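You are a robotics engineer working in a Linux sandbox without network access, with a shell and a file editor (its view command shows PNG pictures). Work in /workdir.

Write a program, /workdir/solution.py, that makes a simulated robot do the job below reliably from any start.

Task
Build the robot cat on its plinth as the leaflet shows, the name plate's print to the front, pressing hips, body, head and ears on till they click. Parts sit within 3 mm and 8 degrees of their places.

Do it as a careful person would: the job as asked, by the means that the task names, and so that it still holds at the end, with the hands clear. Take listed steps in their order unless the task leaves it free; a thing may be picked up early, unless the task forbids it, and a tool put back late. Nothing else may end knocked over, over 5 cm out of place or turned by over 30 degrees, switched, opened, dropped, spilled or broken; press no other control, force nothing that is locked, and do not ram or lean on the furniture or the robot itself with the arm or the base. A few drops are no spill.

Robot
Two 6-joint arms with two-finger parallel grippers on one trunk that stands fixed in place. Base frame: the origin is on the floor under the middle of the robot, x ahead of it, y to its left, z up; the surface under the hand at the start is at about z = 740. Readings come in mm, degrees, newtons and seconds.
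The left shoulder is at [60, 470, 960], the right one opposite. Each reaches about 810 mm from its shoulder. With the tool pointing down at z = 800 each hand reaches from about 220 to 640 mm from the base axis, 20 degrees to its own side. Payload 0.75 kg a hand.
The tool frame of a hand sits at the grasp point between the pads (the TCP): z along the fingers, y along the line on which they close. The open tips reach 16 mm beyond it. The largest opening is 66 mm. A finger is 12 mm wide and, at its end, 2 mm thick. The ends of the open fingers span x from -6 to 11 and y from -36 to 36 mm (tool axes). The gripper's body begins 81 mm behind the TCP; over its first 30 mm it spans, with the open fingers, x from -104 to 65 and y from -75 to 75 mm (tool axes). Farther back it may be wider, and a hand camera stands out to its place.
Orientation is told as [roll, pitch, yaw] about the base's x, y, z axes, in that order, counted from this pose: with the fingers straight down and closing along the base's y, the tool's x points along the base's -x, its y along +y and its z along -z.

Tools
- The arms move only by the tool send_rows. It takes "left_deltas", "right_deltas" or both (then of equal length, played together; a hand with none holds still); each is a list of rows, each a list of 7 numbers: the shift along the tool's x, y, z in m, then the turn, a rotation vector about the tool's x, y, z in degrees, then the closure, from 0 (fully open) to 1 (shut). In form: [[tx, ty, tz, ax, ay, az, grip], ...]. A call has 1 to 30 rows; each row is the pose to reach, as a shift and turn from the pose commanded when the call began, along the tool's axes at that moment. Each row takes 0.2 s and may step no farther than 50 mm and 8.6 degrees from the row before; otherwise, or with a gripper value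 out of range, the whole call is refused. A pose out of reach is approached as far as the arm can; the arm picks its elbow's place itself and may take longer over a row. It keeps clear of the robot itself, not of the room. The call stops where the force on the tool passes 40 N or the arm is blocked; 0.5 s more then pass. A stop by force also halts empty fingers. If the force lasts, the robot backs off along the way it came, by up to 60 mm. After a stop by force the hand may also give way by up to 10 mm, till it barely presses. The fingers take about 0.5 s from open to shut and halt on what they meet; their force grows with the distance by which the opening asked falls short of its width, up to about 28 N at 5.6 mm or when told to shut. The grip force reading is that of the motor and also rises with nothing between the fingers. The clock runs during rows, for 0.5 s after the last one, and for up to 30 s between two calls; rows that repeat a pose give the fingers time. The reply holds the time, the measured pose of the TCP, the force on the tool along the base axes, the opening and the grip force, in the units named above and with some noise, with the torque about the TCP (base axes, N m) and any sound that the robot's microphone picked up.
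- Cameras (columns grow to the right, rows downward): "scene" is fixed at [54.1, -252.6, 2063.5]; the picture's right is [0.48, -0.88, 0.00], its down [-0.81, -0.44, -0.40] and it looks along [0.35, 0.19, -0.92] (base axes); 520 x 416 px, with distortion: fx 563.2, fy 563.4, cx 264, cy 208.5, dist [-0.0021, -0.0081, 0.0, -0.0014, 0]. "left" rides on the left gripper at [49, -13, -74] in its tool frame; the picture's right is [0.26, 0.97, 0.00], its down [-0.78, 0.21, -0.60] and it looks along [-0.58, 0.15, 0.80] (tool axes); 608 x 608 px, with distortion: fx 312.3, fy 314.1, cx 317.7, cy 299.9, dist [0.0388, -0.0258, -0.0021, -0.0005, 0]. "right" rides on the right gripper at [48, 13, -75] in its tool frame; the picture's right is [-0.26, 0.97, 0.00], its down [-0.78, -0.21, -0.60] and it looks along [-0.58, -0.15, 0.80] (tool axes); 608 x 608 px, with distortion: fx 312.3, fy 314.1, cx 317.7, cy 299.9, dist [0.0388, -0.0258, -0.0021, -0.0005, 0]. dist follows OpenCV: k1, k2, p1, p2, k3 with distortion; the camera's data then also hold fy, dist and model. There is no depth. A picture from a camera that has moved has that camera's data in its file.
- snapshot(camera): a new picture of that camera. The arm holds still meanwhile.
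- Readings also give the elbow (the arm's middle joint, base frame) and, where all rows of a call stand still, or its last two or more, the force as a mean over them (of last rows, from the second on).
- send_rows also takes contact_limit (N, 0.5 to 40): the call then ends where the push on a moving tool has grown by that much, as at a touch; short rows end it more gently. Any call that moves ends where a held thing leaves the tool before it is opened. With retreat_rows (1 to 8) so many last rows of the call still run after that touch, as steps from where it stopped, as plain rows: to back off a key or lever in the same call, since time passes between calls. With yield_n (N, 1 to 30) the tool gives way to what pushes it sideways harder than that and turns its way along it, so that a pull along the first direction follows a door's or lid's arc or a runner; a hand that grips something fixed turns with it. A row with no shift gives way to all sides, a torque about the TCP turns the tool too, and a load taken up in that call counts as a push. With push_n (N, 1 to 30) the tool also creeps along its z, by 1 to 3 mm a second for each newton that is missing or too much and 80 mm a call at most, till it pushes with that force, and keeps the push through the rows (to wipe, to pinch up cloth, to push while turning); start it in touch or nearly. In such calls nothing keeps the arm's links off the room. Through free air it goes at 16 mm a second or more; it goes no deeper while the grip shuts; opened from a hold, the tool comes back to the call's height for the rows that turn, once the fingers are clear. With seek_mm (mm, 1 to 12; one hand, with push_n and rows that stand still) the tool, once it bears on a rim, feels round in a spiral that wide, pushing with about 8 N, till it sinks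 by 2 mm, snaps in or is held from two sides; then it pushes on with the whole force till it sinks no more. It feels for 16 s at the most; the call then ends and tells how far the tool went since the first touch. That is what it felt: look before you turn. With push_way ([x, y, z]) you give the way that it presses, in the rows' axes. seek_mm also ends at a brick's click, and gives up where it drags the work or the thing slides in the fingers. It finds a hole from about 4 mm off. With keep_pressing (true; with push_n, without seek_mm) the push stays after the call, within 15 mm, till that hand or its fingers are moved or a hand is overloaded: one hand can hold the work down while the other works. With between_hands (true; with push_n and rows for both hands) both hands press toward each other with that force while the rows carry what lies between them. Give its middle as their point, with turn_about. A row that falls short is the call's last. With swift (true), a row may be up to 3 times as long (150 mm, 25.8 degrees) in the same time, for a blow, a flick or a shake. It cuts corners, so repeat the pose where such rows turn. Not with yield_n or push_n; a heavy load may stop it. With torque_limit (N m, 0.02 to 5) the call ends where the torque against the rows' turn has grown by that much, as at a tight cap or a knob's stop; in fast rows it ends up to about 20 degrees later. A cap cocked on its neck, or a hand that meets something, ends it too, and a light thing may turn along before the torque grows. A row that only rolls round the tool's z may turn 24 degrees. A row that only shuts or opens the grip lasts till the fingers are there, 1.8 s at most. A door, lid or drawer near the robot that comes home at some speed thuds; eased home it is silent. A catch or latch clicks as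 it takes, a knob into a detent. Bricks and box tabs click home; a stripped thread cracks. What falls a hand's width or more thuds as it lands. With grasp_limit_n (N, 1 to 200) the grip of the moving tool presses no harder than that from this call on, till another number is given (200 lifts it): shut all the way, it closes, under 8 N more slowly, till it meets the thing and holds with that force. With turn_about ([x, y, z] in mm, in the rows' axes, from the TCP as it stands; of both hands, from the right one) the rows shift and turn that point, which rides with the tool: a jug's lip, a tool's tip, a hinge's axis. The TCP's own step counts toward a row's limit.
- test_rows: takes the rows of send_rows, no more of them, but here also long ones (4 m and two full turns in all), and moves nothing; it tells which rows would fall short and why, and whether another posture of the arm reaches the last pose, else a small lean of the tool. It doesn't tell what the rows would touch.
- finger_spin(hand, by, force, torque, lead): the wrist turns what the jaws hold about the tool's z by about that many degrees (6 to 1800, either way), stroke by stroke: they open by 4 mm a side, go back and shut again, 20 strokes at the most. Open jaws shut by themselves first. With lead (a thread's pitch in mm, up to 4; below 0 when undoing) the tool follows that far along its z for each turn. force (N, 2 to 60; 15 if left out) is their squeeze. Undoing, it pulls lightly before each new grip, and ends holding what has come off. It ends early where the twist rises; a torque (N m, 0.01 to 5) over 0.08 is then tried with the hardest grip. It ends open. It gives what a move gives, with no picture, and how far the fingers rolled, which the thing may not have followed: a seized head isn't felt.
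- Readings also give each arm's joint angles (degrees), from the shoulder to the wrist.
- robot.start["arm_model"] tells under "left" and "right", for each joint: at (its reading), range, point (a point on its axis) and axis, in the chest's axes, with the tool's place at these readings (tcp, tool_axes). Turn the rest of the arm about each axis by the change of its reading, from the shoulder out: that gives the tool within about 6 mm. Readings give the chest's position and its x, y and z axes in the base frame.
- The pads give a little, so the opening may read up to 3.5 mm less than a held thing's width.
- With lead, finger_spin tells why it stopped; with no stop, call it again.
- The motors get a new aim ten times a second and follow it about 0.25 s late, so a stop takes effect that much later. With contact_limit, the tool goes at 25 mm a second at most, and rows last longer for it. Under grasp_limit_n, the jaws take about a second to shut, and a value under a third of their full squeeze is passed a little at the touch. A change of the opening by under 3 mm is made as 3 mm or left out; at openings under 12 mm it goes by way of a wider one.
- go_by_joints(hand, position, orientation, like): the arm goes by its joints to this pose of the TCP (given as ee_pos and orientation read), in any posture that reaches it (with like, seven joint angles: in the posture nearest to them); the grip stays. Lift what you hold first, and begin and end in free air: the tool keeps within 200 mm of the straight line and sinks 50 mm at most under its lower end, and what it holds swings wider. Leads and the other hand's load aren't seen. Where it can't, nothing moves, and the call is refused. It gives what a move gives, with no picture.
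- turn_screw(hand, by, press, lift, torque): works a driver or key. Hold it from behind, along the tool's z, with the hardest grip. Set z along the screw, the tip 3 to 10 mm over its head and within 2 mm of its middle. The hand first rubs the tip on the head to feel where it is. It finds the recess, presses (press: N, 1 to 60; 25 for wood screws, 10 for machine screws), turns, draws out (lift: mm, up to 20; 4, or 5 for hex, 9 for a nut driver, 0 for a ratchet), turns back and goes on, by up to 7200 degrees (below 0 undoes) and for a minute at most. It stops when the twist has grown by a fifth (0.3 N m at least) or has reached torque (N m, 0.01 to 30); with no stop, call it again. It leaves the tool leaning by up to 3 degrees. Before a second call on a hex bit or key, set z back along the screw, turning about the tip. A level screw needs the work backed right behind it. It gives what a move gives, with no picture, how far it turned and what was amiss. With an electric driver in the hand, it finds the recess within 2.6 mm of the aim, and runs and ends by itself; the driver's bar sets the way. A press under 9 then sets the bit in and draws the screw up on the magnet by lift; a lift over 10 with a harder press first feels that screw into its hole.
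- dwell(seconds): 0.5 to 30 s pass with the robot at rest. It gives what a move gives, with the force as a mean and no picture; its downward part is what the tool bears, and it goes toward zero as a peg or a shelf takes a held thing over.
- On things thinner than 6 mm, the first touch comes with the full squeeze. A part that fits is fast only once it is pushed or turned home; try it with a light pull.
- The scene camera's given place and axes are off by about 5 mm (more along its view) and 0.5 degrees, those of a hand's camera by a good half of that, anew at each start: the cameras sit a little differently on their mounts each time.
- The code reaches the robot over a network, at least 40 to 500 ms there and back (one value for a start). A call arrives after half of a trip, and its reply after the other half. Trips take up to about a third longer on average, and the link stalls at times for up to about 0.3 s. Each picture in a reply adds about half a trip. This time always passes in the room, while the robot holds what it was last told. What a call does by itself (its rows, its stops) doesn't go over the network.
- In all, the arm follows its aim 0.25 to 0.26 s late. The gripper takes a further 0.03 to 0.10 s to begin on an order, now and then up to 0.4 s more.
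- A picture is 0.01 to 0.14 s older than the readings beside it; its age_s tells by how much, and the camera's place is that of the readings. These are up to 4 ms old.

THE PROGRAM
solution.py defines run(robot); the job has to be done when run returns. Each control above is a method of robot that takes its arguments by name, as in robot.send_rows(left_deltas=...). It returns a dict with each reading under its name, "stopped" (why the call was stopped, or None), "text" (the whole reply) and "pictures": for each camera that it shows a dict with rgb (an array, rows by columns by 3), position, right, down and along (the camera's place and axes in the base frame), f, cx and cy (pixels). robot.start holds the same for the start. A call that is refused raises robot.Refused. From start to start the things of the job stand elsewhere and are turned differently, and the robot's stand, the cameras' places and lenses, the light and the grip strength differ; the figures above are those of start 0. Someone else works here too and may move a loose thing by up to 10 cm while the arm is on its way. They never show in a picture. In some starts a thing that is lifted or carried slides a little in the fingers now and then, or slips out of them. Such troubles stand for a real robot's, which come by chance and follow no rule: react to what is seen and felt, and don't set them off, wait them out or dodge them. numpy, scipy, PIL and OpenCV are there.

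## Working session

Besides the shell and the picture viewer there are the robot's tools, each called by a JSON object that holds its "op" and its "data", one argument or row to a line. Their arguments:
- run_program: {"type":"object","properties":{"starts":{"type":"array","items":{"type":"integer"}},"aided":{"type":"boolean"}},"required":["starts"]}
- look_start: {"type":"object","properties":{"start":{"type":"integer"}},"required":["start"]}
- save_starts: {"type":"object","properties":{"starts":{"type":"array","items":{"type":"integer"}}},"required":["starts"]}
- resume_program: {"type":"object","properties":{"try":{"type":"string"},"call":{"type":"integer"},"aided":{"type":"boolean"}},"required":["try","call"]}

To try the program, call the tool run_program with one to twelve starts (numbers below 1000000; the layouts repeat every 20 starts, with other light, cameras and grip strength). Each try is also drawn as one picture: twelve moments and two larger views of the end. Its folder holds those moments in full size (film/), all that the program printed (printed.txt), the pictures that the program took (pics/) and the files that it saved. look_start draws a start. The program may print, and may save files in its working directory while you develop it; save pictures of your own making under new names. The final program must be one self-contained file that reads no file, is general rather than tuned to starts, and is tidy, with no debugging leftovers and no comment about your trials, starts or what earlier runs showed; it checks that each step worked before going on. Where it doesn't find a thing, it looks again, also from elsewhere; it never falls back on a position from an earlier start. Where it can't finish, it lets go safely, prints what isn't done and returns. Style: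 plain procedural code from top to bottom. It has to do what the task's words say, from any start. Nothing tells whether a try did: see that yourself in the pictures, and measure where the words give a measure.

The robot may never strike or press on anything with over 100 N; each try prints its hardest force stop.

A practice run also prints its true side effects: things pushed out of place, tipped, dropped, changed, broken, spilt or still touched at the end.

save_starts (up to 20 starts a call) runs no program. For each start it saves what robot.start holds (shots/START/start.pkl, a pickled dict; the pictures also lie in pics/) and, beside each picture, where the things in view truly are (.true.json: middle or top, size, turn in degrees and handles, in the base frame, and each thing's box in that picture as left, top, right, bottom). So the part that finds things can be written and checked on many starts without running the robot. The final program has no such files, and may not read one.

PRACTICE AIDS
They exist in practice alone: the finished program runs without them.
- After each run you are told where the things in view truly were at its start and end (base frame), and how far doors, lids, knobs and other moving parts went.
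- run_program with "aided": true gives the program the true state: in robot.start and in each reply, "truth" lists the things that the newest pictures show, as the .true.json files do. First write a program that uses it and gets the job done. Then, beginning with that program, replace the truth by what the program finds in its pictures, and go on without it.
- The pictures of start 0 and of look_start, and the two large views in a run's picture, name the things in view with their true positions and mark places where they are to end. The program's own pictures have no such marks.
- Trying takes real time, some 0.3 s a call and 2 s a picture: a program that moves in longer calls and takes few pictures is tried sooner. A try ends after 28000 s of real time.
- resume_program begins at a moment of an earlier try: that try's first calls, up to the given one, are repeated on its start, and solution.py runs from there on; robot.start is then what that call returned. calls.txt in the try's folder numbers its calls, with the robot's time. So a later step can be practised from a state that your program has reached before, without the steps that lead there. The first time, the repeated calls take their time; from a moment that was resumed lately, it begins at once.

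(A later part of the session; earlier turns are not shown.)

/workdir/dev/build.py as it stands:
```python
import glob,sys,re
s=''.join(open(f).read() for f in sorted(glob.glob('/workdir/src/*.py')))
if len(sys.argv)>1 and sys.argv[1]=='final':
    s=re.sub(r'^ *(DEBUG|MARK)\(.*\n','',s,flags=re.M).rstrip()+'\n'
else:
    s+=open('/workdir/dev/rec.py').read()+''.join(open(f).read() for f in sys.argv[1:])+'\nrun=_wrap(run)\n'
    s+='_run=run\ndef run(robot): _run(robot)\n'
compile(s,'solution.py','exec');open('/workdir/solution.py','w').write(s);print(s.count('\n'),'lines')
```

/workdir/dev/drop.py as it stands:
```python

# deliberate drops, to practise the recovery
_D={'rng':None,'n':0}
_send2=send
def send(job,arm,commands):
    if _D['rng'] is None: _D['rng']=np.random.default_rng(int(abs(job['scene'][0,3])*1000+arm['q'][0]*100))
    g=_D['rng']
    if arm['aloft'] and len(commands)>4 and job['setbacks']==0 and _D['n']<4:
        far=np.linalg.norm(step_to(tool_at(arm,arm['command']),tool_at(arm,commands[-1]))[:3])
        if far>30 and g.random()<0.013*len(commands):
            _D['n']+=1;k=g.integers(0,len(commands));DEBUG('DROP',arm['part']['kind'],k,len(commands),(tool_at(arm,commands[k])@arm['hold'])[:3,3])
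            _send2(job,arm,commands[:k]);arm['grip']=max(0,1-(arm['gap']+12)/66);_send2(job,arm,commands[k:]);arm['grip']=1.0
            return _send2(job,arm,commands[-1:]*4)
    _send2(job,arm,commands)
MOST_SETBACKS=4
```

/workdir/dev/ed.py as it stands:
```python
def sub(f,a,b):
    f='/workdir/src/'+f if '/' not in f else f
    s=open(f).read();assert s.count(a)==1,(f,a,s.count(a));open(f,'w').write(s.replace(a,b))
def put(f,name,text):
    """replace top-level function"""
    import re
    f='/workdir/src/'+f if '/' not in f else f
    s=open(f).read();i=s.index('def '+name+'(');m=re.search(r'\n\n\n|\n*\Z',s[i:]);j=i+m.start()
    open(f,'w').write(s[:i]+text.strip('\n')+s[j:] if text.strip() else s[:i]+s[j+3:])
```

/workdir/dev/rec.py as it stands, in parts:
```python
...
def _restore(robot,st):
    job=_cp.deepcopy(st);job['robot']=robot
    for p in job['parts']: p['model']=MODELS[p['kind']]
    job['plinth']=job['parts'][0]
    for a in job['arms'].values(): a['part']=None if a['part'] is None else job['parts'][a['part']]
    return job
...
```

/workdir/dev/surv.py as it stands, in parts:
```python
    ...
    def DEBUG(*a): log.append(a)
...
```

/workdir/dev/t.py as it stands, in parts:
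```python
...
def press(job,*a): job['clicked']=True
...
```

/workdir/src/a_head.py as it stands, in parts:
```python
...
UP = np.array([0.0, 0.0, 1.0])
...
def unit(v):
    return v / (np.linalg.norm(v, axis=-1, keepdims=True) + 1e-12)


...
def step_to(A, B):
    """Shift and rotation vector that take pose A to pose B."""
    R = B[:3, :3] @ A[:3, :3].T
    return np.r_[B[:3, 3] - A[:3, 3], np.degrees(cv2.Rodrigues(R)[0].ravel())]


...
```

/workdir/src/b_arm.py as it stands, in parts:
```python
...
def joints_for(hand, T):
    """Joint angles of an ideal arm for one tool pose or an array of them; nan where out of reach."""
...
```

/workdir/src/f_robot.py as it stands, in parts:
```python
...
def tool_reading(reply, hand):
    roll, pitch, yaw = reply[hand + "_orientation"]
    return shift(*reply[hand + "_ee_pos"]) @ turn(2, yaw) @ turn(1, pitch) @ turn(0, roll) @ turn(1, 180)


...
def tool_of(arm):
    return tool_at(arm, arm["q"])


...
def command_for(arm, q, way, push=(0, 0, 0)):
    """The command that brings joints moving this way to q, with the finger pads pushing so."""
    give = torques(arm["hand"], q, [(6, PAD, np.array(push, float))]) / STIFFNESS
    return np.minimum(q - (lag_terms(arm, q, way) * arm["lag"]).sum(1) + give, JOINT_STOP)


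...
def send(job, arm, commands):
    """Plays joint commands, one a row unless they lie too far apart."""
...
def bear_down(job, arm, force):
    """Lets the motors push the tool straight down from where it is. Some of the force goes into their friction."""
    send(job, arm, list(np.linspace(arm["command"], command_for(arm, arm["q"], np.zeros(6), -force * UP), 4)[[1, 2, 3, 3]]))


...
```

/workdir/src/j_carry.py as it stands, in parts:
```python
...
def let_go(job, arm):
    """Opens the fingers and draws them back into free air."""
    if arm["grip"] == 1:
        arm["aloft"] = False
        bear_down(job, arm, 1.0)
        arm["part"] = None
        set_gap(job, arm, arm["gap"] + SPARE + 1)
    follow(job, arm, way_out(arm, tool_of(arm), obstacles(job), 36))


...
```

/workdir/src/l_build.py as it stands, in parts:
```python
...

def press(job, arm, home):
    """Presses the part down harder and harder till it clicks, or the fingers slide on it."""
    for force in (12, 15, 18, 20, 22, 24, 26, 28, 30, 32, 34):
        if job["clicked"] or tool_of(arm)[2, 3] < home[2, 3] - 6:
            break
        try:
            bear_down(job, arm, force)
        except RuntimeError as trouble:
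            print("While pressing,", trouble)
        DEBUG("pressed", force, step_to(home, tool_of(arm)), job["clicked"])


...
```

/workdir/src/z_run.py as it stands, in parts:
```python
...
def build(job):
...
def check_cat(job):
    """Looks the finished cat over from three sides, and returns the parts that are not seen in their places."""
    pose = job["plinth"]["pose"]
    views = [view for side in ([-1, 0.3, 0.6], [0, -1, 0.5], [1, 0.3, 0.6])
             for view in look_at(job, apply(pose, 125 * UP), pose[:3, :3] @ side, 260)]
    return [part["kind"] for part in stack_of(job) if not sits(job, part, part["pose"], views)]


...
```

View /workdir/runs/014_start62/film.png

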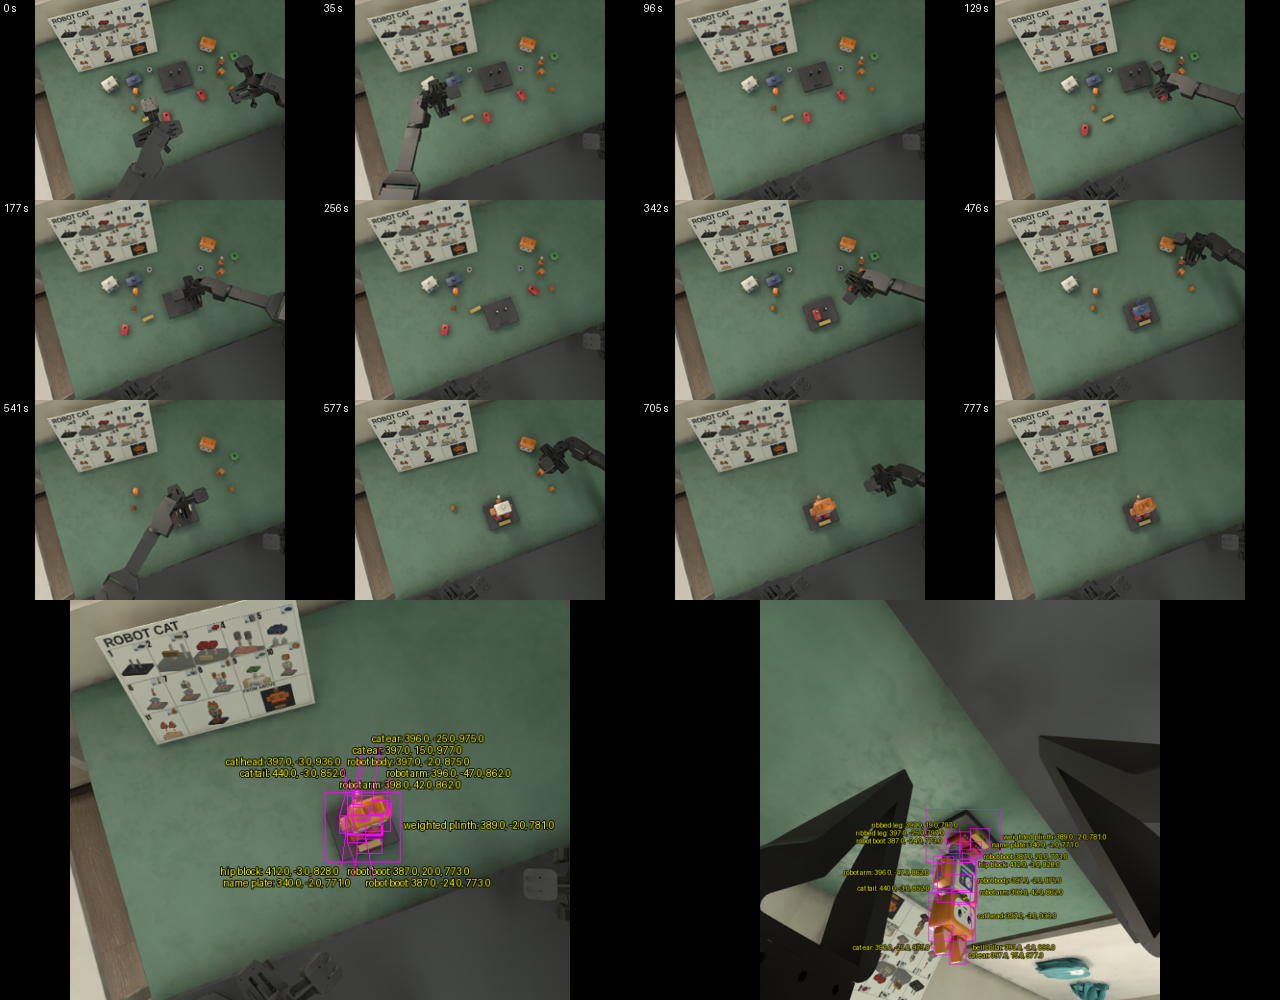

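```bash
cd /workdir && for d in runs/014_* runs/011_*; do echo "## $d"; awk '/next ear/{f=1} f' $d/out.txt | grep -E "TAKE|pushed|pressed|SITS (ear|head)" | sed -E 's/pic [0-9]+//; s/plinth.*//' | cut -c8-130; done | head -150
```

```text
## runs/014_start57
TAKE ear left 18.0 [20, 20] 0 True
pushed 1 [ 0.03  0.1   1.53 -0.03 -0.    0.08] False
pressed 12 [-0.55  1.33  0.01  0.08  0.17  0.2 ] True
SITS ear [0.09 0.44 5.48 1.6  1.57 0.24] 0.92 98.0  TRUE [-0.14 -0.35 -0.29] yaw 0 tilt 0 
TAKE ear right 18.0 [10, 10] 0 True
pushed 1 [ 0.08  1.01 -0.33 -0.02 -0.19  0.1 ] False
pressed 12 [-0.12 -0.09 -0.54 -0.12 -0.1   0.02] False
pressed 15 [-0.13 -0.98 -2.05 -0.23 -0.   -0.06] True
SITS ear [ 0.64  0.21 -0.66  0.17 -0.83 -1.25] 0.9 90.0  TRUE [ 0.88 -0.63 -0.54] yaw -1 tilt 0 
SITS head [0.43 0.76 0.23 0.48 0.3  0.35] 0.95 354.0  TRUE [0.86 0.02 0.  ] yaw -1 tilt 0 
SITS ear [0.13 0.13 0.76 0.05 1.32 0.23] 0.99 145.0  TRUE [ 0.86 -0.33  1.  ] yaw -1 tilt 0 
SITS ear [0.22 0.05 0.44 0.33 0.74 0.01] 0.96 148.0  TRUE [ 0.87 -0.63  0.  ] yaw -1 tilt 0 
## runs/014_start61
TAKE ear left 18.0 [10, 10] 0 True
pushed 1 [ 0.28  0.01 -0.25 -0.11  0.11  0.15] False
pressed 12 [ 0.5   0.84 -0.85 -0.11  0.11  0.24] False
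pressed 15 [-0.09  1.34 -1.67  0.08  0.21  0.32] True
SITS ear [ 0.48 -0.38 -0.84 -0.42 -0.06  1.4 ] 0.9 87.0  TRUE [-1.14 -0.37 -0.76] yaw 1 tilt 1 
TAKE ear right 18.0 [10, 10] 0 True
pushed 1 [ 0.81  0.49 -0.99  0.18 -0.22  0.06] False
pressed 12 [ 0.52  0.09 -1.18  0.28 -0.22 -0.05] False
pressed 15 [ 0.32 -0.7  -1.29  0.18 -0.12 -0.03] False
pressed 18 [ 0.42 -0.7  -2.39  0.18 -0.22 -0.15] True
SITS ear [ 0.77  0.5  -1.32  0.22 -0.98 -1.18] 0.95 87.0  TRUE [ 0.86  0.37 -1.07] yaw 0 tilt 1 
SITS head [-0.31  0.58  0.45  0.5   0.85  0.48] 0.91 357.0  TRUE [-0.14 -0.    0.  ] yaw 0 tilt 1 
SITS ear [-1.27 -0.64  0.38  0.04  2.27  0.22] 0.94 136.0  TRUE [0.86 0.37 0.  ] yaw 0 tilt 1 
SITS ear [-1.27 -0.47  0.84 -0.3   2.85  1.75] 0.72 172.0  TRUE [0.85 0.67 1.  ] yaw 1 tilt 1 
## runs/014_start62
TAKE ear left 18.0 [10, 10] 0 True
pushed 1 [-0.57 -0.14  0.54  0.19  0.24  0.2 ] False
pressed 12 [-1.    2.41 -1.42  0.69  0.35  0.17] False
pressed 15 [-0.9   2.51 -1.6   0.69  0.25  0.19] False
pressed 18 [-0.9   2.62 -1.7   0.69  0.25  0.28] False
pressed 20 [-0.6   3.04 -2.33  0.48  0.34  0.43] True
SITS ear [ 0.21  0.34 -4.16 -1.07  0.82 -0.05] 0.87 55.0  TRUE [-3.15 -0.41 -1.64] yaw 1 tilt 3 
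TAKE ear right 18.0 [10, 10] 0 True
pushed 1 [-0.55  0.76  0.62 -0.19  0.05 -0.02] False
pressed 12 [-0.62 -1.56 -0.93 -0.88  0.17 -0.12] False
pressed 15 [-0.21 -2.37 -1.32 -0.98  0.17 -0.22] False
pressed 18 [-0.   -2.78 -2.22 -1.17  0.28 -0.21] True
SITS ear [ 0.18 -0.14 -2.88  0.83  0.31  0.06] 0.96 56.0  TRUE [ 2.88 -0.6  -1.12] yaw -1 tilt 2 
SITS head [ 0.35  1.19  1.2   1.67 -0.08  0.56] 0.99 358.0  TRUE [0.86 0.02 0.  ] yaw -1 tilt 2 
SITS ear [-0.13 -0.78  0.8   1.88 -0.05 -0.24] 0.99 140.0  TRUE [ 2.87 -0.6   0.  ] yaw -1 tilt 2 
SITS ear [-0.59 -0.76  2.13  1.16  1.26  1.41] 0.98 168.0  TRUE [ 2.86 -0.3   1.  ] yaw 0 tilt 2 
## runs/014_start67
TAKE ear left 18.0 [10, 10] 0 True
TAKE ear left 18.0 [10, 10] 0 True
pushed 1 [-0.53  0.24  0.87 -0.04 -0.08  0.08] False
pressed 12 [-0.74  1.43  0.09  0.06 -0.08  0.17] False
pressed 15 [-0.45  1.93 -0.83 -0.14 -0.08  0.35] True
SITS ear [ 0.3  -0.29 -0.74 -0.52 -0.22  0.73] 0.76 87.0  TRUE [-1.14 -0.37 -0.63] yaw 0 tilt 1 
TAKE ear right 18.0 [10, 10] 0 True
pushed 1 [ 0.15  0.41 -0.63 -0.05 -0.03 -0.02] False
pressed 12 [ 0.16 -0.29 -1.14 -0.15 -0.04 -0.03] False
pressed 15 [ 0.37 -0.69 -2.13 -0.05  0.07 -0.11] True
SITS ear [ 0.84  0.21 -0.74  0.08 -1.19 -1.53] 0.93 88.0  TRUE [-0.12 -0.65 -0.86] yaw -1 tilt 0 
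SITS head [-0.08  0.75  0.56  0.22  0.19  1.14] 0.95 351.0  TRUE [-0.14 -0.    0.  ] yaw 0 tilt 0 
SITS ear [-0.87 -0.13  0.72  0.14  0.24  0.48] 0.91 146.0  TRUE [-0.13 -0.65  0.  ] yaw -1 tilt 0 
SITS ear [-1.53 -0.19  1.08  0.12  0.83  1.37] 0.99 133.0  TRUE [-0.14 -0.35  1.  ] yaw 0 tilt 0 
## runs/014_start69
TAKE ear left 18.0 [20, 20] 0 True
pushed 1 [-0.2  -0.27  0.37 -0.01 -0.06  0.03] False
pressed 12 [ 0.3   1.25 -1.35  0.09  0.13  0.15] False
pressed 15 [-0.12  1.77 -2.54 -0.12  0.03  0.47] True
SITS ear [ 0.64 -0.15 -2.52 -0.69 -0.17  0.89] 0.74 62.0  TRUE [-2.14 -0.39 -0.96] yaw 0 tilt 2 
TAKE ear right 18.0 [10, 10] 0 True
pushed 1 [-0.29  0.96 -1.13  0.29 -0.15  0.07] False
pressed 12 [-1.28 -0.06 -1.71  0.29 -0.25 -0.03] False
pressed 15 [-1.18 -0.18 -2.69  0.57 -0.48 -0.15] True
SITS ear [ 0.63  0.3  -0.67  0.31 -0.7  -1.09] 0.95 60.0  TRUE [ 0.86  0.37 -0.42] yaw 0 tilt 0 
SITS head [-0.12  0.82  0.32  0.42  0.39  1.41] 0.95 367.0  TRUE [0.86 0.02 0.  ] yaw 0 tilt 0 
SITS ear [-0.87  0.05  0.74 -0.29  1.68  1.81] 0.95 154.0  TRUE [ 0.86 -0.33  1.  ] yaw 0 tilt 0 
SITS ear [-0.13  0.51  0.37  0.5   0.39  0.62] 0.9 157.0  TRUE [0.86 0.37 0.  ] yaw 0 tilt 0 
## runs/014_start71
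TAKE ear left 18.0 [20, 20] 0 True
pushed 1 [ 0.64 -0.28 -0.09 -0.56 -0.31  0.09] False
pressed 12 [ 0.8   0.6  -0.96 -0.65 -0.12  0.14] True
SITS ear [ 0.12 -0.35 -0.41 -0.66 -0.02 -0.04] 0.86 94.0  TRUE [-1.14 -0.37 -0.81] yaw 1 tilt 1 
TAKE ear right 18.0 [10, 10] 0 True
pushed 1 [-0.34  0.64 -0.67  0.25 -0.07 -0.08] False
pressed 12 [-0.04 -0.28 -1.37  0.15 -0.06 -0.17] False
pressed 15 [-0.04 -0.7  -1.45  0.34 -0.18 -0.26] False
pressed 18 [ 0.36 -0.3  -2.52  0.34 -0.28 -0.37] True
SITS ear [ 0.87  0.44 -0.92  0.29 -0.96 -1.77] 0.98 58.0  TRUE [-0.14  0.35 -0.58] yaw 1 tilt 0 
SITS head [-0.22  0.98  1.04  0.84 -0.52  0.91] 0.97 372.0  TRUE [-0.14 -0.    0.  ] yaw 1 tilt 0 
SITS ear [-0.58  0.33  1.6  -0.2  -0.12  2.03] 0.96 162.0  TRUE [-0.14 -0.35  1.  ] yaw 0 tilt 0 
SITS ear [-0.56  0.38  1.22  0.71 -0.07  0.61] 0.93 183.0  TRUE [-0.14  0.35  0.  ] yaw 1 tilt 0 
## runs/014_start73
TAKE ear left 18.0 [10, 10] 0 True
pushed 1 [-0.17  0.3   2.58 -0.01 -0.03 -0.15] False
pressed 12 [-0.25  1.61 -1.45  0.58  0.38 -0.11] False
pressed 15 [ 0.25  1.91 -2.94  0.58  0.28  0.  ] True
SITS ear [ 0.56 -0.23 -1.99 -0.54 -0.15  0.65] 0.86 58.0  TRUE [-2.14 -0.38 -0.43] yaw -0 tilt 1 
TAKE ear right 18.0 [10, 10] 0 True
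pushed 1 [-0.3  -0.17 -0.07  0.02 -0.05  0.13] False
pressed 12 [-0.41 -2.03 -1.11 -0.18 -0.14  0.  ] False
pressed 15 [-0.2  -2.23 -1.61 -0.18 -0.14 -0.  ] True
SITS ear [ 0.21  0.16 -0.98  0.24 -0.18 -0.67] 0.91 87.0  TRUE [ 0.88 -0.64 -0.97] yaw -0 tilt 1 
SITS head [-0.08  0.47  0.56  0.84 -0.82  0.48] 1.0 359.0  TRUE [-0.14 -0.    0.  ] yaw 0 tilt 1 
SITS ear [-0.68 -0.41  1.03  0.36  0.17  1.22] 0.98 176.0  TRUE [ 0.86 -0.33  1.  ] yaw 0 tilt 1 
SITS ear [-0.62 -0.36  0.53  0.83 -0.36 -0.5 ] 0.97 144.0  TRUE [ 0.87 -0.63  0.  ] yaw 0 tilt 1 
## runs/014_start74
TAKE ear left 18.0 [10, 10] 0 True
pushed 1 [ 0.38  0.29 -0.23  0.04 -0.12 -0.13] False
pressed 12 [-0.13  1.56 -1.01  0.03 -0.01 -0.14] False
pressed 15 [-0.13  1.94 -1.33 -0.27 -0.03 -0.03] False
pressed 18 [-0.22  2.01 -2.24 -0.57 -0.05  0.09] True
SITS ear [ 0.33 -0.15 -1.   -0.41 -0.13  0.43] 0.9 61.0  TRUE [-1.   -0.   -0.46] yaw 0 tilt 1 
TAKE ear right 18.0 [10, 10] 0 True
pushed 1 [ 0.24  0.53  0.58  0.22 -0.21 -0.03] False
pressed 12 [-0.14 -0.79 -0.31  0.23 -0.21 -0.23] False
pressed 15 [ 0.37 -1.11 -1.12  0.22 -0.11 -0.21] True
SITS ear [ 0.84  0.22 -0.52  0.18 -1.2  -1.86] 0.82 85.0  TRUE [ 1.   -0.   -0.74] yaw -0 tilt 0 
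SITS head [ 0.75  0.47  0.84  0.31 -0.14  0.85] 0.98 331.0  TRUE [0. 0. 0.] yaw 0 tilt 0 
SITS ear [ 0.35 -0.26  0.99 -0.15  0.16 -0.65] 0.97 153.0  TRUE [1. 0. 0.] yaw 0 tilt 0 
SITS ear [ 0.16 -0.11  1.31  0.29  0.61  0.55] 0.97 189.0  TRUE [1. 0. 1.] yaw 0 tilt 0 
## runs/014_start76
TAKE ear left 18.0 [10, 10] 0 True
pushed 1 [ 1.96  1.39 -0.23 -0.26 -0.29 -0.18] False
pressed 12 [ 1.46  2.2  -0.73 -0.26 -0.2  -0.2 ] False
pressed 15 [ 1.46  1.99 -1.83 -0.36 -0.1  -0.11] True
SITS ear [ 0.09  0.01 -2.49 -0.84  0.59 -0.36] 0.71 59.0  TRUE [-2.   -0.   -0.85] yaw 0 tilt 2 
TAKE ear right 18.0 [10, 10] 0 True
pushed 1 [ 0.57 -0.01 -0.82  0.29 -0.06  0.03] False
pressed 12 [ 0.25 -0.99 -1.31  0.19  0.04  0.04] False
pressed 15 [ 0.54 -1.79 -2.42  0.19  0.04  0.04] True
SITS ear [ 0.26  0.09 -0.9   0.44 -0.41 -0.21] 0.94 64.0  TRUE [ 1.    0.   -0.72] yaw 0 tilt 1 
SITS head [ 0.53  0.51  0.63  1.   -0.67  0.64] 0.99 364.0  TRUE [1. 0. 0.] yaw 0 tilt 1 
SITS ear [-0.18 -0.6   1.21  0.81  0.44  0.63] 0.98 169.0  TRUE [1. 0. 1.] yaw 0 tilt 1 
SITS ear [ 0.01 -0.63  0.55  1.11  0.07 -0.12] 0.97 154.0  TRUE [1. 0. 0.] yaw 0 tilt 1 
## runs/014_start79
TAKE ear left 18.0 [10, 10] 0 True
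pushed 1 [ 0.43 -0.14 -0.74 -0.18 -0.16  0.07] False
pressed 12 [ 0.52  1.18 -1.73 -0.08 -0.17  0.16] False
pressed 15 [ 0.11  1.5  -2.64 -0.18 -0.17  0.25] True
SITS ear [ 0.43 -0.35 -0.66 -0.62 -0.4   1.45] 0.82 87.0  TRUE [-1.    0.   -0.79] yaw -0 tilt 1 
TAKE ear right 18.0 [10, 10] 0 True
pushed 1 [-0.12  0.22 -1.03 -0.08  0.04 -0.1 ] False
pressed 12 [ 0.09 -0.89 -1.91 -0.28  0.02 -0.1 ] False
pressed 15 [ 0.09 -0.8  -3.   -0.26 -0.08 -0.2 ] True
SITS ear [ 0.93  0.29 -0.68  0.26 -1.41 -1.55] 0.97 87.0  TRUE [ 1.   0.  -0.6] yaw 0 tilt 1 
SITS head [0.27 0.66 0.78 0.5  0.24 0.26] 0.99 338.0  TRUE [-0.  0.  0.] yaw -0 tilt 1 
SITS ear [-0.08 -0.18  0.73  0.51  0.43 -0.32] 0.92 165.0  TRUE [1. 0. 0.] yaw -0 tilt 1 
SITS ear [-0.37 -0.11  1.08  0.05  1.08 -0.11] 0.94 210.0  TRUE [1. 0. 1.] yaw -0 tilt 1 
## runs/011_start12
TAKE ear left 18.0 [20, 20] 2.0 True
pushed 1 [-0.08 -0.93  2.32  0.05 -0.05 -0.25] False
pressed 12 [-0.07  0.65 -0.96  0.66  0.21 -0.15] False [0.0, 1.8, 10.8]
pressed 17 [ 0.24  1.24 -1.77  0.76  0.31  0.02] False [5.2, -4.7, 21.9]
```

```bash
cd /workdir && cp -r src src_bak3 && cat dev/ed.py && cat > /tmp/e1.py <<'EOF'
exec(open('/workdir/dev/ed.py').read())
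put('f_robot','bear_down','''def bear_on(job, arm, push):
    """Lets the motors push the tool from where it is. Some of the force goes into their friction."""
    commands = list(np.linspace(arm["command"], command_for(arm, arm["q"], np.zeros(6), push), 4))
    send(job, arm, commands[1:] + commands[-1:])
''')
sub('j_carry','bear_down(job, arm, 1.0)','bear_on(job, arm, -1.0 * UP)')
put('l_build','press','''def press(job, arm, home, seat):
    """Presses the part down harder and harder till it clicks, or the fingers slide on it.

    Off the cat's middle the push leans inward, so that it does not tip what bears the part.
    """
    way = -unit(100 * UP + seat[0, 3] * job["plinth"]["pose"][:3, 0])
    for force in (12, 15, 18, 20, 22, 24, 26, 28, 30, 32, 34):
        if job["clicked"] or tool_of(arm)[2, 3] < home[2, 3] - 6:
            break
        try:
            bear_on(job, arm, force * way)
        except RuntimeError as trouble:
            print("While pressing,", trouble)
        DEBUG("pressed", force, step_to(home, tool_of(arm)), job["clicked"])
''')
sub('l_build','press(job, arm, home)\n    finally','press(job, arm, home, seat)\n    finally')
EOF
python /tmp/e1.py && grep -n "bear_" src/* && cat > dev/resume.py <<'EOF'

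# resume from a mark of an earlier try
import glob as _gl
def run(robot):
    t=robot.start['time_s'];want=open('/workdir/dev/resume.txt').read().split()
    best=min(((abs(e[1]['t']-t)+np.abs(np.delete(robot.start['left_joint angles'],2)-e[2]['arms']['left']['q']).sum() if 'left_joint angles' in robot.start else abs(e[1]['t']-t),i,e) for w in want for i,e in enumerate(_pk.load(open('/workdir/runs/%s/log.pkl'%w,'rb'))) if e[0]=='mark'),key=lambda x:x[0])
    DEBUG('resume',best[0],best[2][1]);job=_restore(robot,best[2][2])
    build(job);print(check_cat(job))
EOF
echo 014_start62 > dev/resume.txt; python dev/build.py dev/resume.py
```

```text
def sub(f,a,b):
    f='/workdir/src/'+f if '/' not in f else f
    s=open(f).read();assert s.count(a)==1,(f,a,s.count(a));open(f,'w').write(s.replace(a,b))
def put(f,name,text):
    """replace top-level function"""
    import re
    f='/workdir/src/'+f if '/' not in f else f
    s=open(f).read();i=s.index('def '+name+'(');m=re.search(r'\n\n\n|\n*\Z',s[i:]);j=i+m.start()
    open(f,'w').write(s[:i]+text.strip('\n')+s[j:] if text.strip() else s[:i]+s[j+3:])Traceback (most recent call last):
  File "/tmp/e1.py", line 2, in <module>
    put('f_robot','bear_down','''def bear_on(job, arm, push):
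    ~~~^^^^^^^^^^^^^^^^^^^^^^^^^^^^^^^^^^^^^^^^^^^^^^^^^^^^^^
        """Lets the motors push the tool from where it is. Some of the force goes into their friction."""
        ^^^^^^^^^^^^^^^^^^^^^^^^^^^^^^^^^^^^^^^^^^^^^^^^^^^^^^^^^^^^^^^^^^^^^^^^^^^^^^^^^^^^^^^^^^^^^^^^^
        commands = list(np.linspace(arm["command"], command_for(arm, arm["q"], np.zeros(6), push), 4))
        ^^^^^^^^^^^^^^^^^^^^^^^^^^^^^^^^^^^^^^^^^^^^^^^^^^^^^^^^^^^^^^^^^^^^^^^^^^^^^^^^^^^^^^^^^^^^^^
        send(job, arm, commands[1:] + commands[-1:])
        ^^^^^^^^^^^^^^^^^^^^^^^^^^^^^^^^^^^^^^^^^^^^
    ''')
    ^^^^
  File "<string>", line 8, in put
FileNotFoundError: [Errno 2] No such file or directory: '/workdir/src/f_robot'
Traceback (most recent call last):
  File "/workdir/dev/build.py", line 6, in <module>
    s+=open('/workdir/dev/rec.py').read()+''.join(open(f).read() for f in sys.argv[1:])+'\nrun=_wrap(run)\n'
                                          ~~~~~~~^^^^^^^^^^^^^^^^^^^^^^^^^^^^^^^^^^^^^^
  File "/workdir/dev/build.py", line 6, in <genexpr>
    s+=open('/workdir/dev/rec.py').read()+''.join(open(f).read() for f in sys.argv[1:])+'\nrun=_wrap(run)\n'
                                                  ~~~~^^^
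FileNotFoundError: [Errno 2] No such file or directory: 'dev/resume.py'
```

```bash
cd /workdir && sed -i -E "s/\('(f_robot|j_carry|l_build)'/('\1.py'/" /tmp/e1.py && python /tmp/e1.py && grep -n "bear_" src/* ; cat > dev/resume.py <<'EOF'

# resume from a mark of an earlier try
def run(robot):
    t=robot.start['time_s'];want=open('/workdir/dev/resume.txt').read().split()
    q=joints_for('right',tool_reading(robot.start,'right')) if 'right_ee_pos' in robot.start else None
    best=min(((abs(e[1]['t']-t)+(0 if q is None else np.abs(q-e[2]['arms']['right']['q']).sum()),i,e) for w in want for i,e in enumerate(_pk.load(open('/workdir/runs/%s/log.pkl'%w,'rb'))) if e[0]=='mark'),key=lambda x:x[0])
    DEBUG('resume',t,best[0],best[2][1]);job=_restore(robot,best[2][2])
    build(job);print(check_cat(job))
EOF
echo 014_start62 > dev/resume.txt; python dev/build.py dev/resume.py
```

```text
src/f_robot.py:186:def bear_on(job, arm, push):
src/j_carry.py:82:        bear_on(job, arm, -1.0 * UP)
src/l_build.py:69:            bear_on(job, arm, force * way)
2008 lines
```

{"op": "resume_program", "data": {
  "try": "014_start62",
  "call": 408,
  "aided": true
}}

```text
start 62: the program ran to its end; ended at 764 s after 63 calls; force stops 0; side effects: none; picture: runs/015_start62/film.png
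truly, at the start (base frame, mm): weighted plinth middle [574.0, -42.0, 781.0], turned -94.0 degrees; robot boot middle [396.0, 69.0, 751.0], turned -102.0 degrees; ribbed leg middle [651.0, 67.0, 753.0], turned -107.0 degrees; robot arm middle [564.0, 168.0, 768.0], turned 66.0 degrees; robot boot middle [438.0, -133.0, 751.0], turned -82.0 degrees; ribbed leg middle [568.0, -177.0, 753.0], turned -56.0 degrees; robot arm middle [512.0, -262.0, 768.0], turned -71.0 degrees; cat tail middle [564.0, -290.0, 774.0], turned -41.0 degrees; bell collar middle [569.0, -373.0, 745.0], turned -92.0 degrees; name plate middle [423.0, 156.0, 749.0], turned -86.0 degrees; hip block middle [642.0, 161.0, 758.0], turned -86.0 degrees; robot body middle [643.0, 276.0, 783.0], turned -76.0 degrees; cat head middle [673.0, -257.0, 771.0], turned -130.0 degrees; cat ear middle [495.0, 207.0, 757.0], turned -103.0 degrees; cat ear middle [417.0, -289.0, 757.0], turned -86.0 degrees
truly, at the end (base frame, mm): weighted plinth middle [389.0, -2.0, 781.0], turned -91.0 degrees; robot boot middle [388.0, 20.0, 773.0], turned -91.0 degrees; ribbed leg middle [398.0, 19.0, 797.0], turned -168.0 degrees; robot arm middle [399.0, 42.0, 862.0], turned 89.0 degrees; robot boot middle [387.0, -24.0, 773.0], turned -91.0 degrees; ribbed leg middle [397.0, -25.0, 797.0], turned -30.0 degrees; robot arm middle [396.0, -47.0, 862.0], turned -92.0 degrees; cat tail middle [440.0, -4.0, 852.0], turned -91.0 degrees; bell collar middle [393.0, -2.0, 899.0], turned -92.0 degrees; name plate middle [340.0, -2.0, 771.0], turned -91.0 degrees; hip block middle [412.0, -3.0, 828.0], turned -92.0 degrees; robot body middle [397.0, -3.0, 875.0], turned -92.0 degrees; cat head middle [397.0, -3.0, 936.0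], turned -91.0 degrees; cat ear middle [398.0, 17.0, 976.0], turned -91.0 degrees; cat ear middle [397.0, -23.0, 976.0], turned -91.0 degrees
[]
```

```bash
cd /workdir; grep -E "resume|TAKE|pushed|pressed|SITS (ear|head|body|collar)" runs/015_start62/out.txt | sed -E 's/pic [0-9]+//; s/plinth.*//' | cut -c1-150
```

```text
   0.0 resume 657.5 0.9521690113240346 {'tag': 'next ear', 'call': 408, 't': 657.1}
   0.0 TAKE ear left 18.0 [10, 10] 0 True
 683.7 pushed 1 [-0.07  0.8   0.65 -0.05 -0.01 -0.02] False
 685.1 pressed 12 [-1.46  0.72 -0.26  0.06 -0.   -0.23] False
 686.6 pressed 15 [-2.13  1.13 -1.2   0.46 -0.1  -0.3 ] False
 688.0 pressed 18 [-2.14  0.52 -1.66  0.35 -0.3  -0.19] True
 692.5 SITS ear [-0.24 -0.18 -1.71 -0.49  0.03 -0.41] 0.63 59.0  TRUE [-1.12 -1.37 -1.27] yaw 0 tilt 2 
 692.5 TAKE ear right 18.0 [10, 10] 0 True
 720.7 pushed 1 [-0.73 -0.6  -0.35  0.05 -0.08  0.09] False
 722.1 pressed 12 [-0.13 -1.   -1.31  0.04 -0.27  0.07] False
 723.6 pressed 15 [-0.12 -1.3  -1.68  0.04 -0.47  0.05] False
 725.0 pressed 18 [ 0.18 -1.1  -2.48  0.04 -0.48 -0.05] True
 729.3 SITS ear [ 0.96  0.41 -0.94  0.04 -1.14 -1.37] 0.96 93.0  TRUE [ 0.86  0.37 -1.1 ] yaw 0 tilt 0 
 763.4 SITS head [0.7  0.67 0.83 0.04 0.04 0.82] 0.98 365.0  TRUE [0.86 0.02 0.  ] yaw 0 tilt 0 
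 763.4 SITS collar [ 0.78  0.96  0.71 -0.55  0.15 -0.6 ] 0.95 94.0  TRUE [-0.07 -0.    0.  ] yaw -1 tilt 0 
 763.4 SITS ear [0.47 0.18 0.97 0.29 0.27 0.18] 0.99 152.0  TRUE [0.86 0.37 0.  ] yaw 0 tilt 0 
 763.4 SITS ear [-0.18  0.31  1.16  0.06  1.38  0.56] 0.98 169.0  TRUE [0.85 0.67 1.  ] yaw 0 tilt 0 
 763.4 SITS body [ 0.7   0.59  0.55 -0.08 -0.06 -0.58] 0.98 285.0  TRUE [0.86 0.02 0.  ] yaw -1 tilt 0 
```

```bash
cd /workdir && cat > /tmp/e1.py <<'EOF'
exec(open('/workdir/dev/ed.py').read())
put('l_build.py','press','''def press(job, arm, home, way):
    """Presses the part on harder and harder till it clicks, or the fingers slide on it."""
    for force in (12, 15, 18, 20, 22, 24, 26, 28, 30, 32, 34):
        if job["clicked"] or tool_of(arm)[2, 3] < home[2, 3] - 6:
            break
        try:
            bear_on(job, arm, force * way)
        except RuntimeError as trouble:
            print("While pressing,", trouble)
        DEBUG("pressed", force, step_to(home, tool_of(arm)), job["clicked"])


def straighten(job, arm, home, way):
    """Pressing may tip the stack within its play: eases it back while holding it down."""
    aside = np.zeros(2)
    for _ in range(3):
        off = step_to(home, tool_of(arm))[:2]
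        if np.linalg.norm(off) < 1.1:
            break
        aside -= 1.1 * unit(off)
        bear_on(job, arm, 12 * way + np.r_[aside, 0])
        DEBUG("eased", aside, step_to(home, tool_of(arm)))
''')
sub('l_build.py','''            press(job, arm, home, seat)
''','''            way = -unit(100 * UP + seat[0, 3] * plinth["pose"][:3, 0])
            press(job, arm, home, way)
            straighten(job, arm, home, way)
''')
EOF
python /tmp/e1.py; python dev/build.py dev/resume.py
```

```text
2018 lines
```

{"op": "resume_program", "data": {
  "try": "014_start62",
  "call": 408,
  "aided": true
}}

```text
start 62: the program ran to its end; ended at 773 s after 70 calls; force stops 0; side effects: none; picture: runs/016_start62/film.png
truly, at the start (base frame, mm): weighted plinth middle [574.0, -42.0, 781.0], turned -94.0 degrees; robot boot middle [396.0, 69.0, 751.0], turned -102.0 degrees; ribbed leg middle [651.0, 67.0, 753.0], turned -107.0 degrees; robot arm middle [564.0, 168.0, 768.0], turned 66.0 degrees; robot boot middle [438.0, -133.0, 751.0], turned -82.0 degrees; ribbed leg middle [568.0, -177.0, 753.0], turned -56.0 degrees; robot arm middle [512.0, -262.0, 768.0], turned -71.0 degrees; cat tail middle [564.0, -290.0, 774.0], turned -41.0 degrees; bell collar middle [569.0, -373.0, 745.0], turned -92.0 degrees; name plate middle [423.0, 156.0, 749.0], turned -86.0 degrees; hip block middle [642.0, 161.0, 758.0], turned -86.0 degrees; robot body middle [643.0, 276.0, 783.0], turned -76.0 degrees; cat head middle [673.0, -257.0, 771.0], turned -130.0 degrees; cat ear middle [495.0, 207.0, 757.0], turned -103.0 degrees; cat ear middle [417.0, -289.0, 757.0], turned -86.0 degrees
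truly, at the end (base frame, mm): weighted plinth middle [389.0, -2.0, 781.0], turned -91.0 degrees; robot boot middle [387.0, 20.0, 773.0], turned -91.0 degrees; ribbed leg middle [397.0, 19.0, 797.0], turned -168.0 degrees; robot arm middle [398.0, 42.0, 862.0], turned 88.0 degrees; robot boot middle [387.0, -24.0, 773.0], turned -91.0 degrees; ribbed leg middle [397.0, -25.0, 797.0], turned -30.0 degrees; robot arm middle [396.0, -47.0, 862.0], turned -92.0 degrees; cat tail middle [440.0, -3.0, 852.0], turned -91.0 degrees; bell collar middle [393.0, -2.0, 899.0], turned -92.0 degrees; name plate middle [340.0, -2.0, 771.0], turned -91.0 degrees; hip block middle [412.0, -3.0, 828.0], turned -91.0 degrees; robot body middle [397.0, -2.0, 875.0], turned -92.0 degrees; cat head middle [397.0, -3.0, 936.0], turned -91.0 degrees; cat ear middle [397.0, 17.0, 976.0], turned -91.0 degrees; cat ear middle [397.0, -23.0, 975.0], turned -91.0 degrees
[]
```

```bash
cd /workdir; grep -E "resume|TAKE|pushed|pressed|eased|SITS (ear|head|body|collar)" runs/016_start62/out.txt | sed -E 's/pic [0-9]+//; s/plinth.*//' | cut -c1-150
```

```text
   0.0 resume 657.5 0.9521690113240346 {'tag': 'next ear', 'call': 408, 't': 657.1}
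   0.0 TAKE ear left 18.0 [10, 10] 0 True
 682.9 pushed 1 [-0.74 -0.12  0.86 -0.09 -0.04 -0.09] False
 684.3 pressed 12 [-1.92 -0.21 -0.01  0.1  -0.14 -0.18] False
 685.7 pressed 15 [-2.28  0.59 -0.55  0.6  -0.13 -0.14] False
 687.1 pressed 18 [-2.29  0.4  -1.63  0.4  -0.34 -0.05] True
 688.5 eased [ 1.08 -0.19] [-2.09  0.4  -1.71  0.3  -0.44 -0.05]
 690.0 eased [ 2.16 -0.4 ] [-1.79  0.4  -1.73  0.29 -0.34  0.04]
 691.4 eased [ 3.24 -0.64] [-0.51  0.4  -1.92  0.1  -0.45  0.14]
 695.8 SITS ear [ 0.05 -0.13 -1.86 -0.47  0.38 -0.07] 0.81 57.0  TRUE [-1.14 -0.37 -1.01] yaw 0 tilt 1 
 695.8 TAKE ear right 18.0 [10, 10] 0 True
 729.7 pushed 1 [-0.54  0.48 -0.49 -0.02 -0.01  0.09] False
 731.1 pressed 12 [-0.64  0.38 -0.88 -0.02 -0.11  0.18] False
 732.5 pressed 15 [-0.74  0.48 -1.05 -0.03 -0.31  0.25] False
 734.0 pressed 18 [-0.74  0.48 -2.12  0.07 -0.51  0.14] True
 738.2 SITS ear [ 0.35  0.39 -0.73  0.28 -0.35 -0.16] 0.99 89.0  TRUE [ 0.86  0.37 -0.82] yaw 0 tilt 0 
 772.7 SITS head [0.55 0.57 0.56 0.23 0.27 0.79] 0.97 364.0  TRUE [0.86 0.02 0.  ] yaw 0 tilt 0 
 772.7 SITS collar [ 0.68  0.93  0.64 -0.29  0.65 -0.22] 0.94 95.0  TRUE [-0.07 -0.    0.  ] yaw -1 tilt 0 
 772.7 SITS ear [ 0.3  -0.02  0.73  0.42  0.2   0.01] 0.98 152.0  TRUE [0.86 0.37 0.  ] yaw 0 tilt 0 
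 772.7 SITS ear [-0.4   0.02  1.01 -0.09  1.4   0.74] 0.98 169.0  TRUE [ 0.86 -0.33  1.  ] yaw 0 tilt 0 
 772.7 SITS body [ 0.88  0.45  0.56 -0.13  0.05 -0.6 ] 0.97 283.0  TRUE [-0.14 -0.    0.  ] yaw -1 tilt 0 
```

```bash
cd /workdir && export OMP_NUM_THREADS=1 OPENBLAS_NUM_THREADS=1 && timeout 400 python dev/t.py 3 2>&1 | tail -3 | cut -c1-300; python dev/build.py dev/drop.py
```

```text
3 19 641 lllllrrrr leg R0/0 boo R0/0 boo L0/0 S S S pla L0/0 boo L0/0 boo R0/0 leg R10/10 leg R0/0 PULL-hips hip L20/20 tai R10/10 bod L10/10 arm L20/20 arm R20/20 col R10/10 hea R20/20 ear L20/20 ear R10/10 llllrrrrr
2025 lines
```

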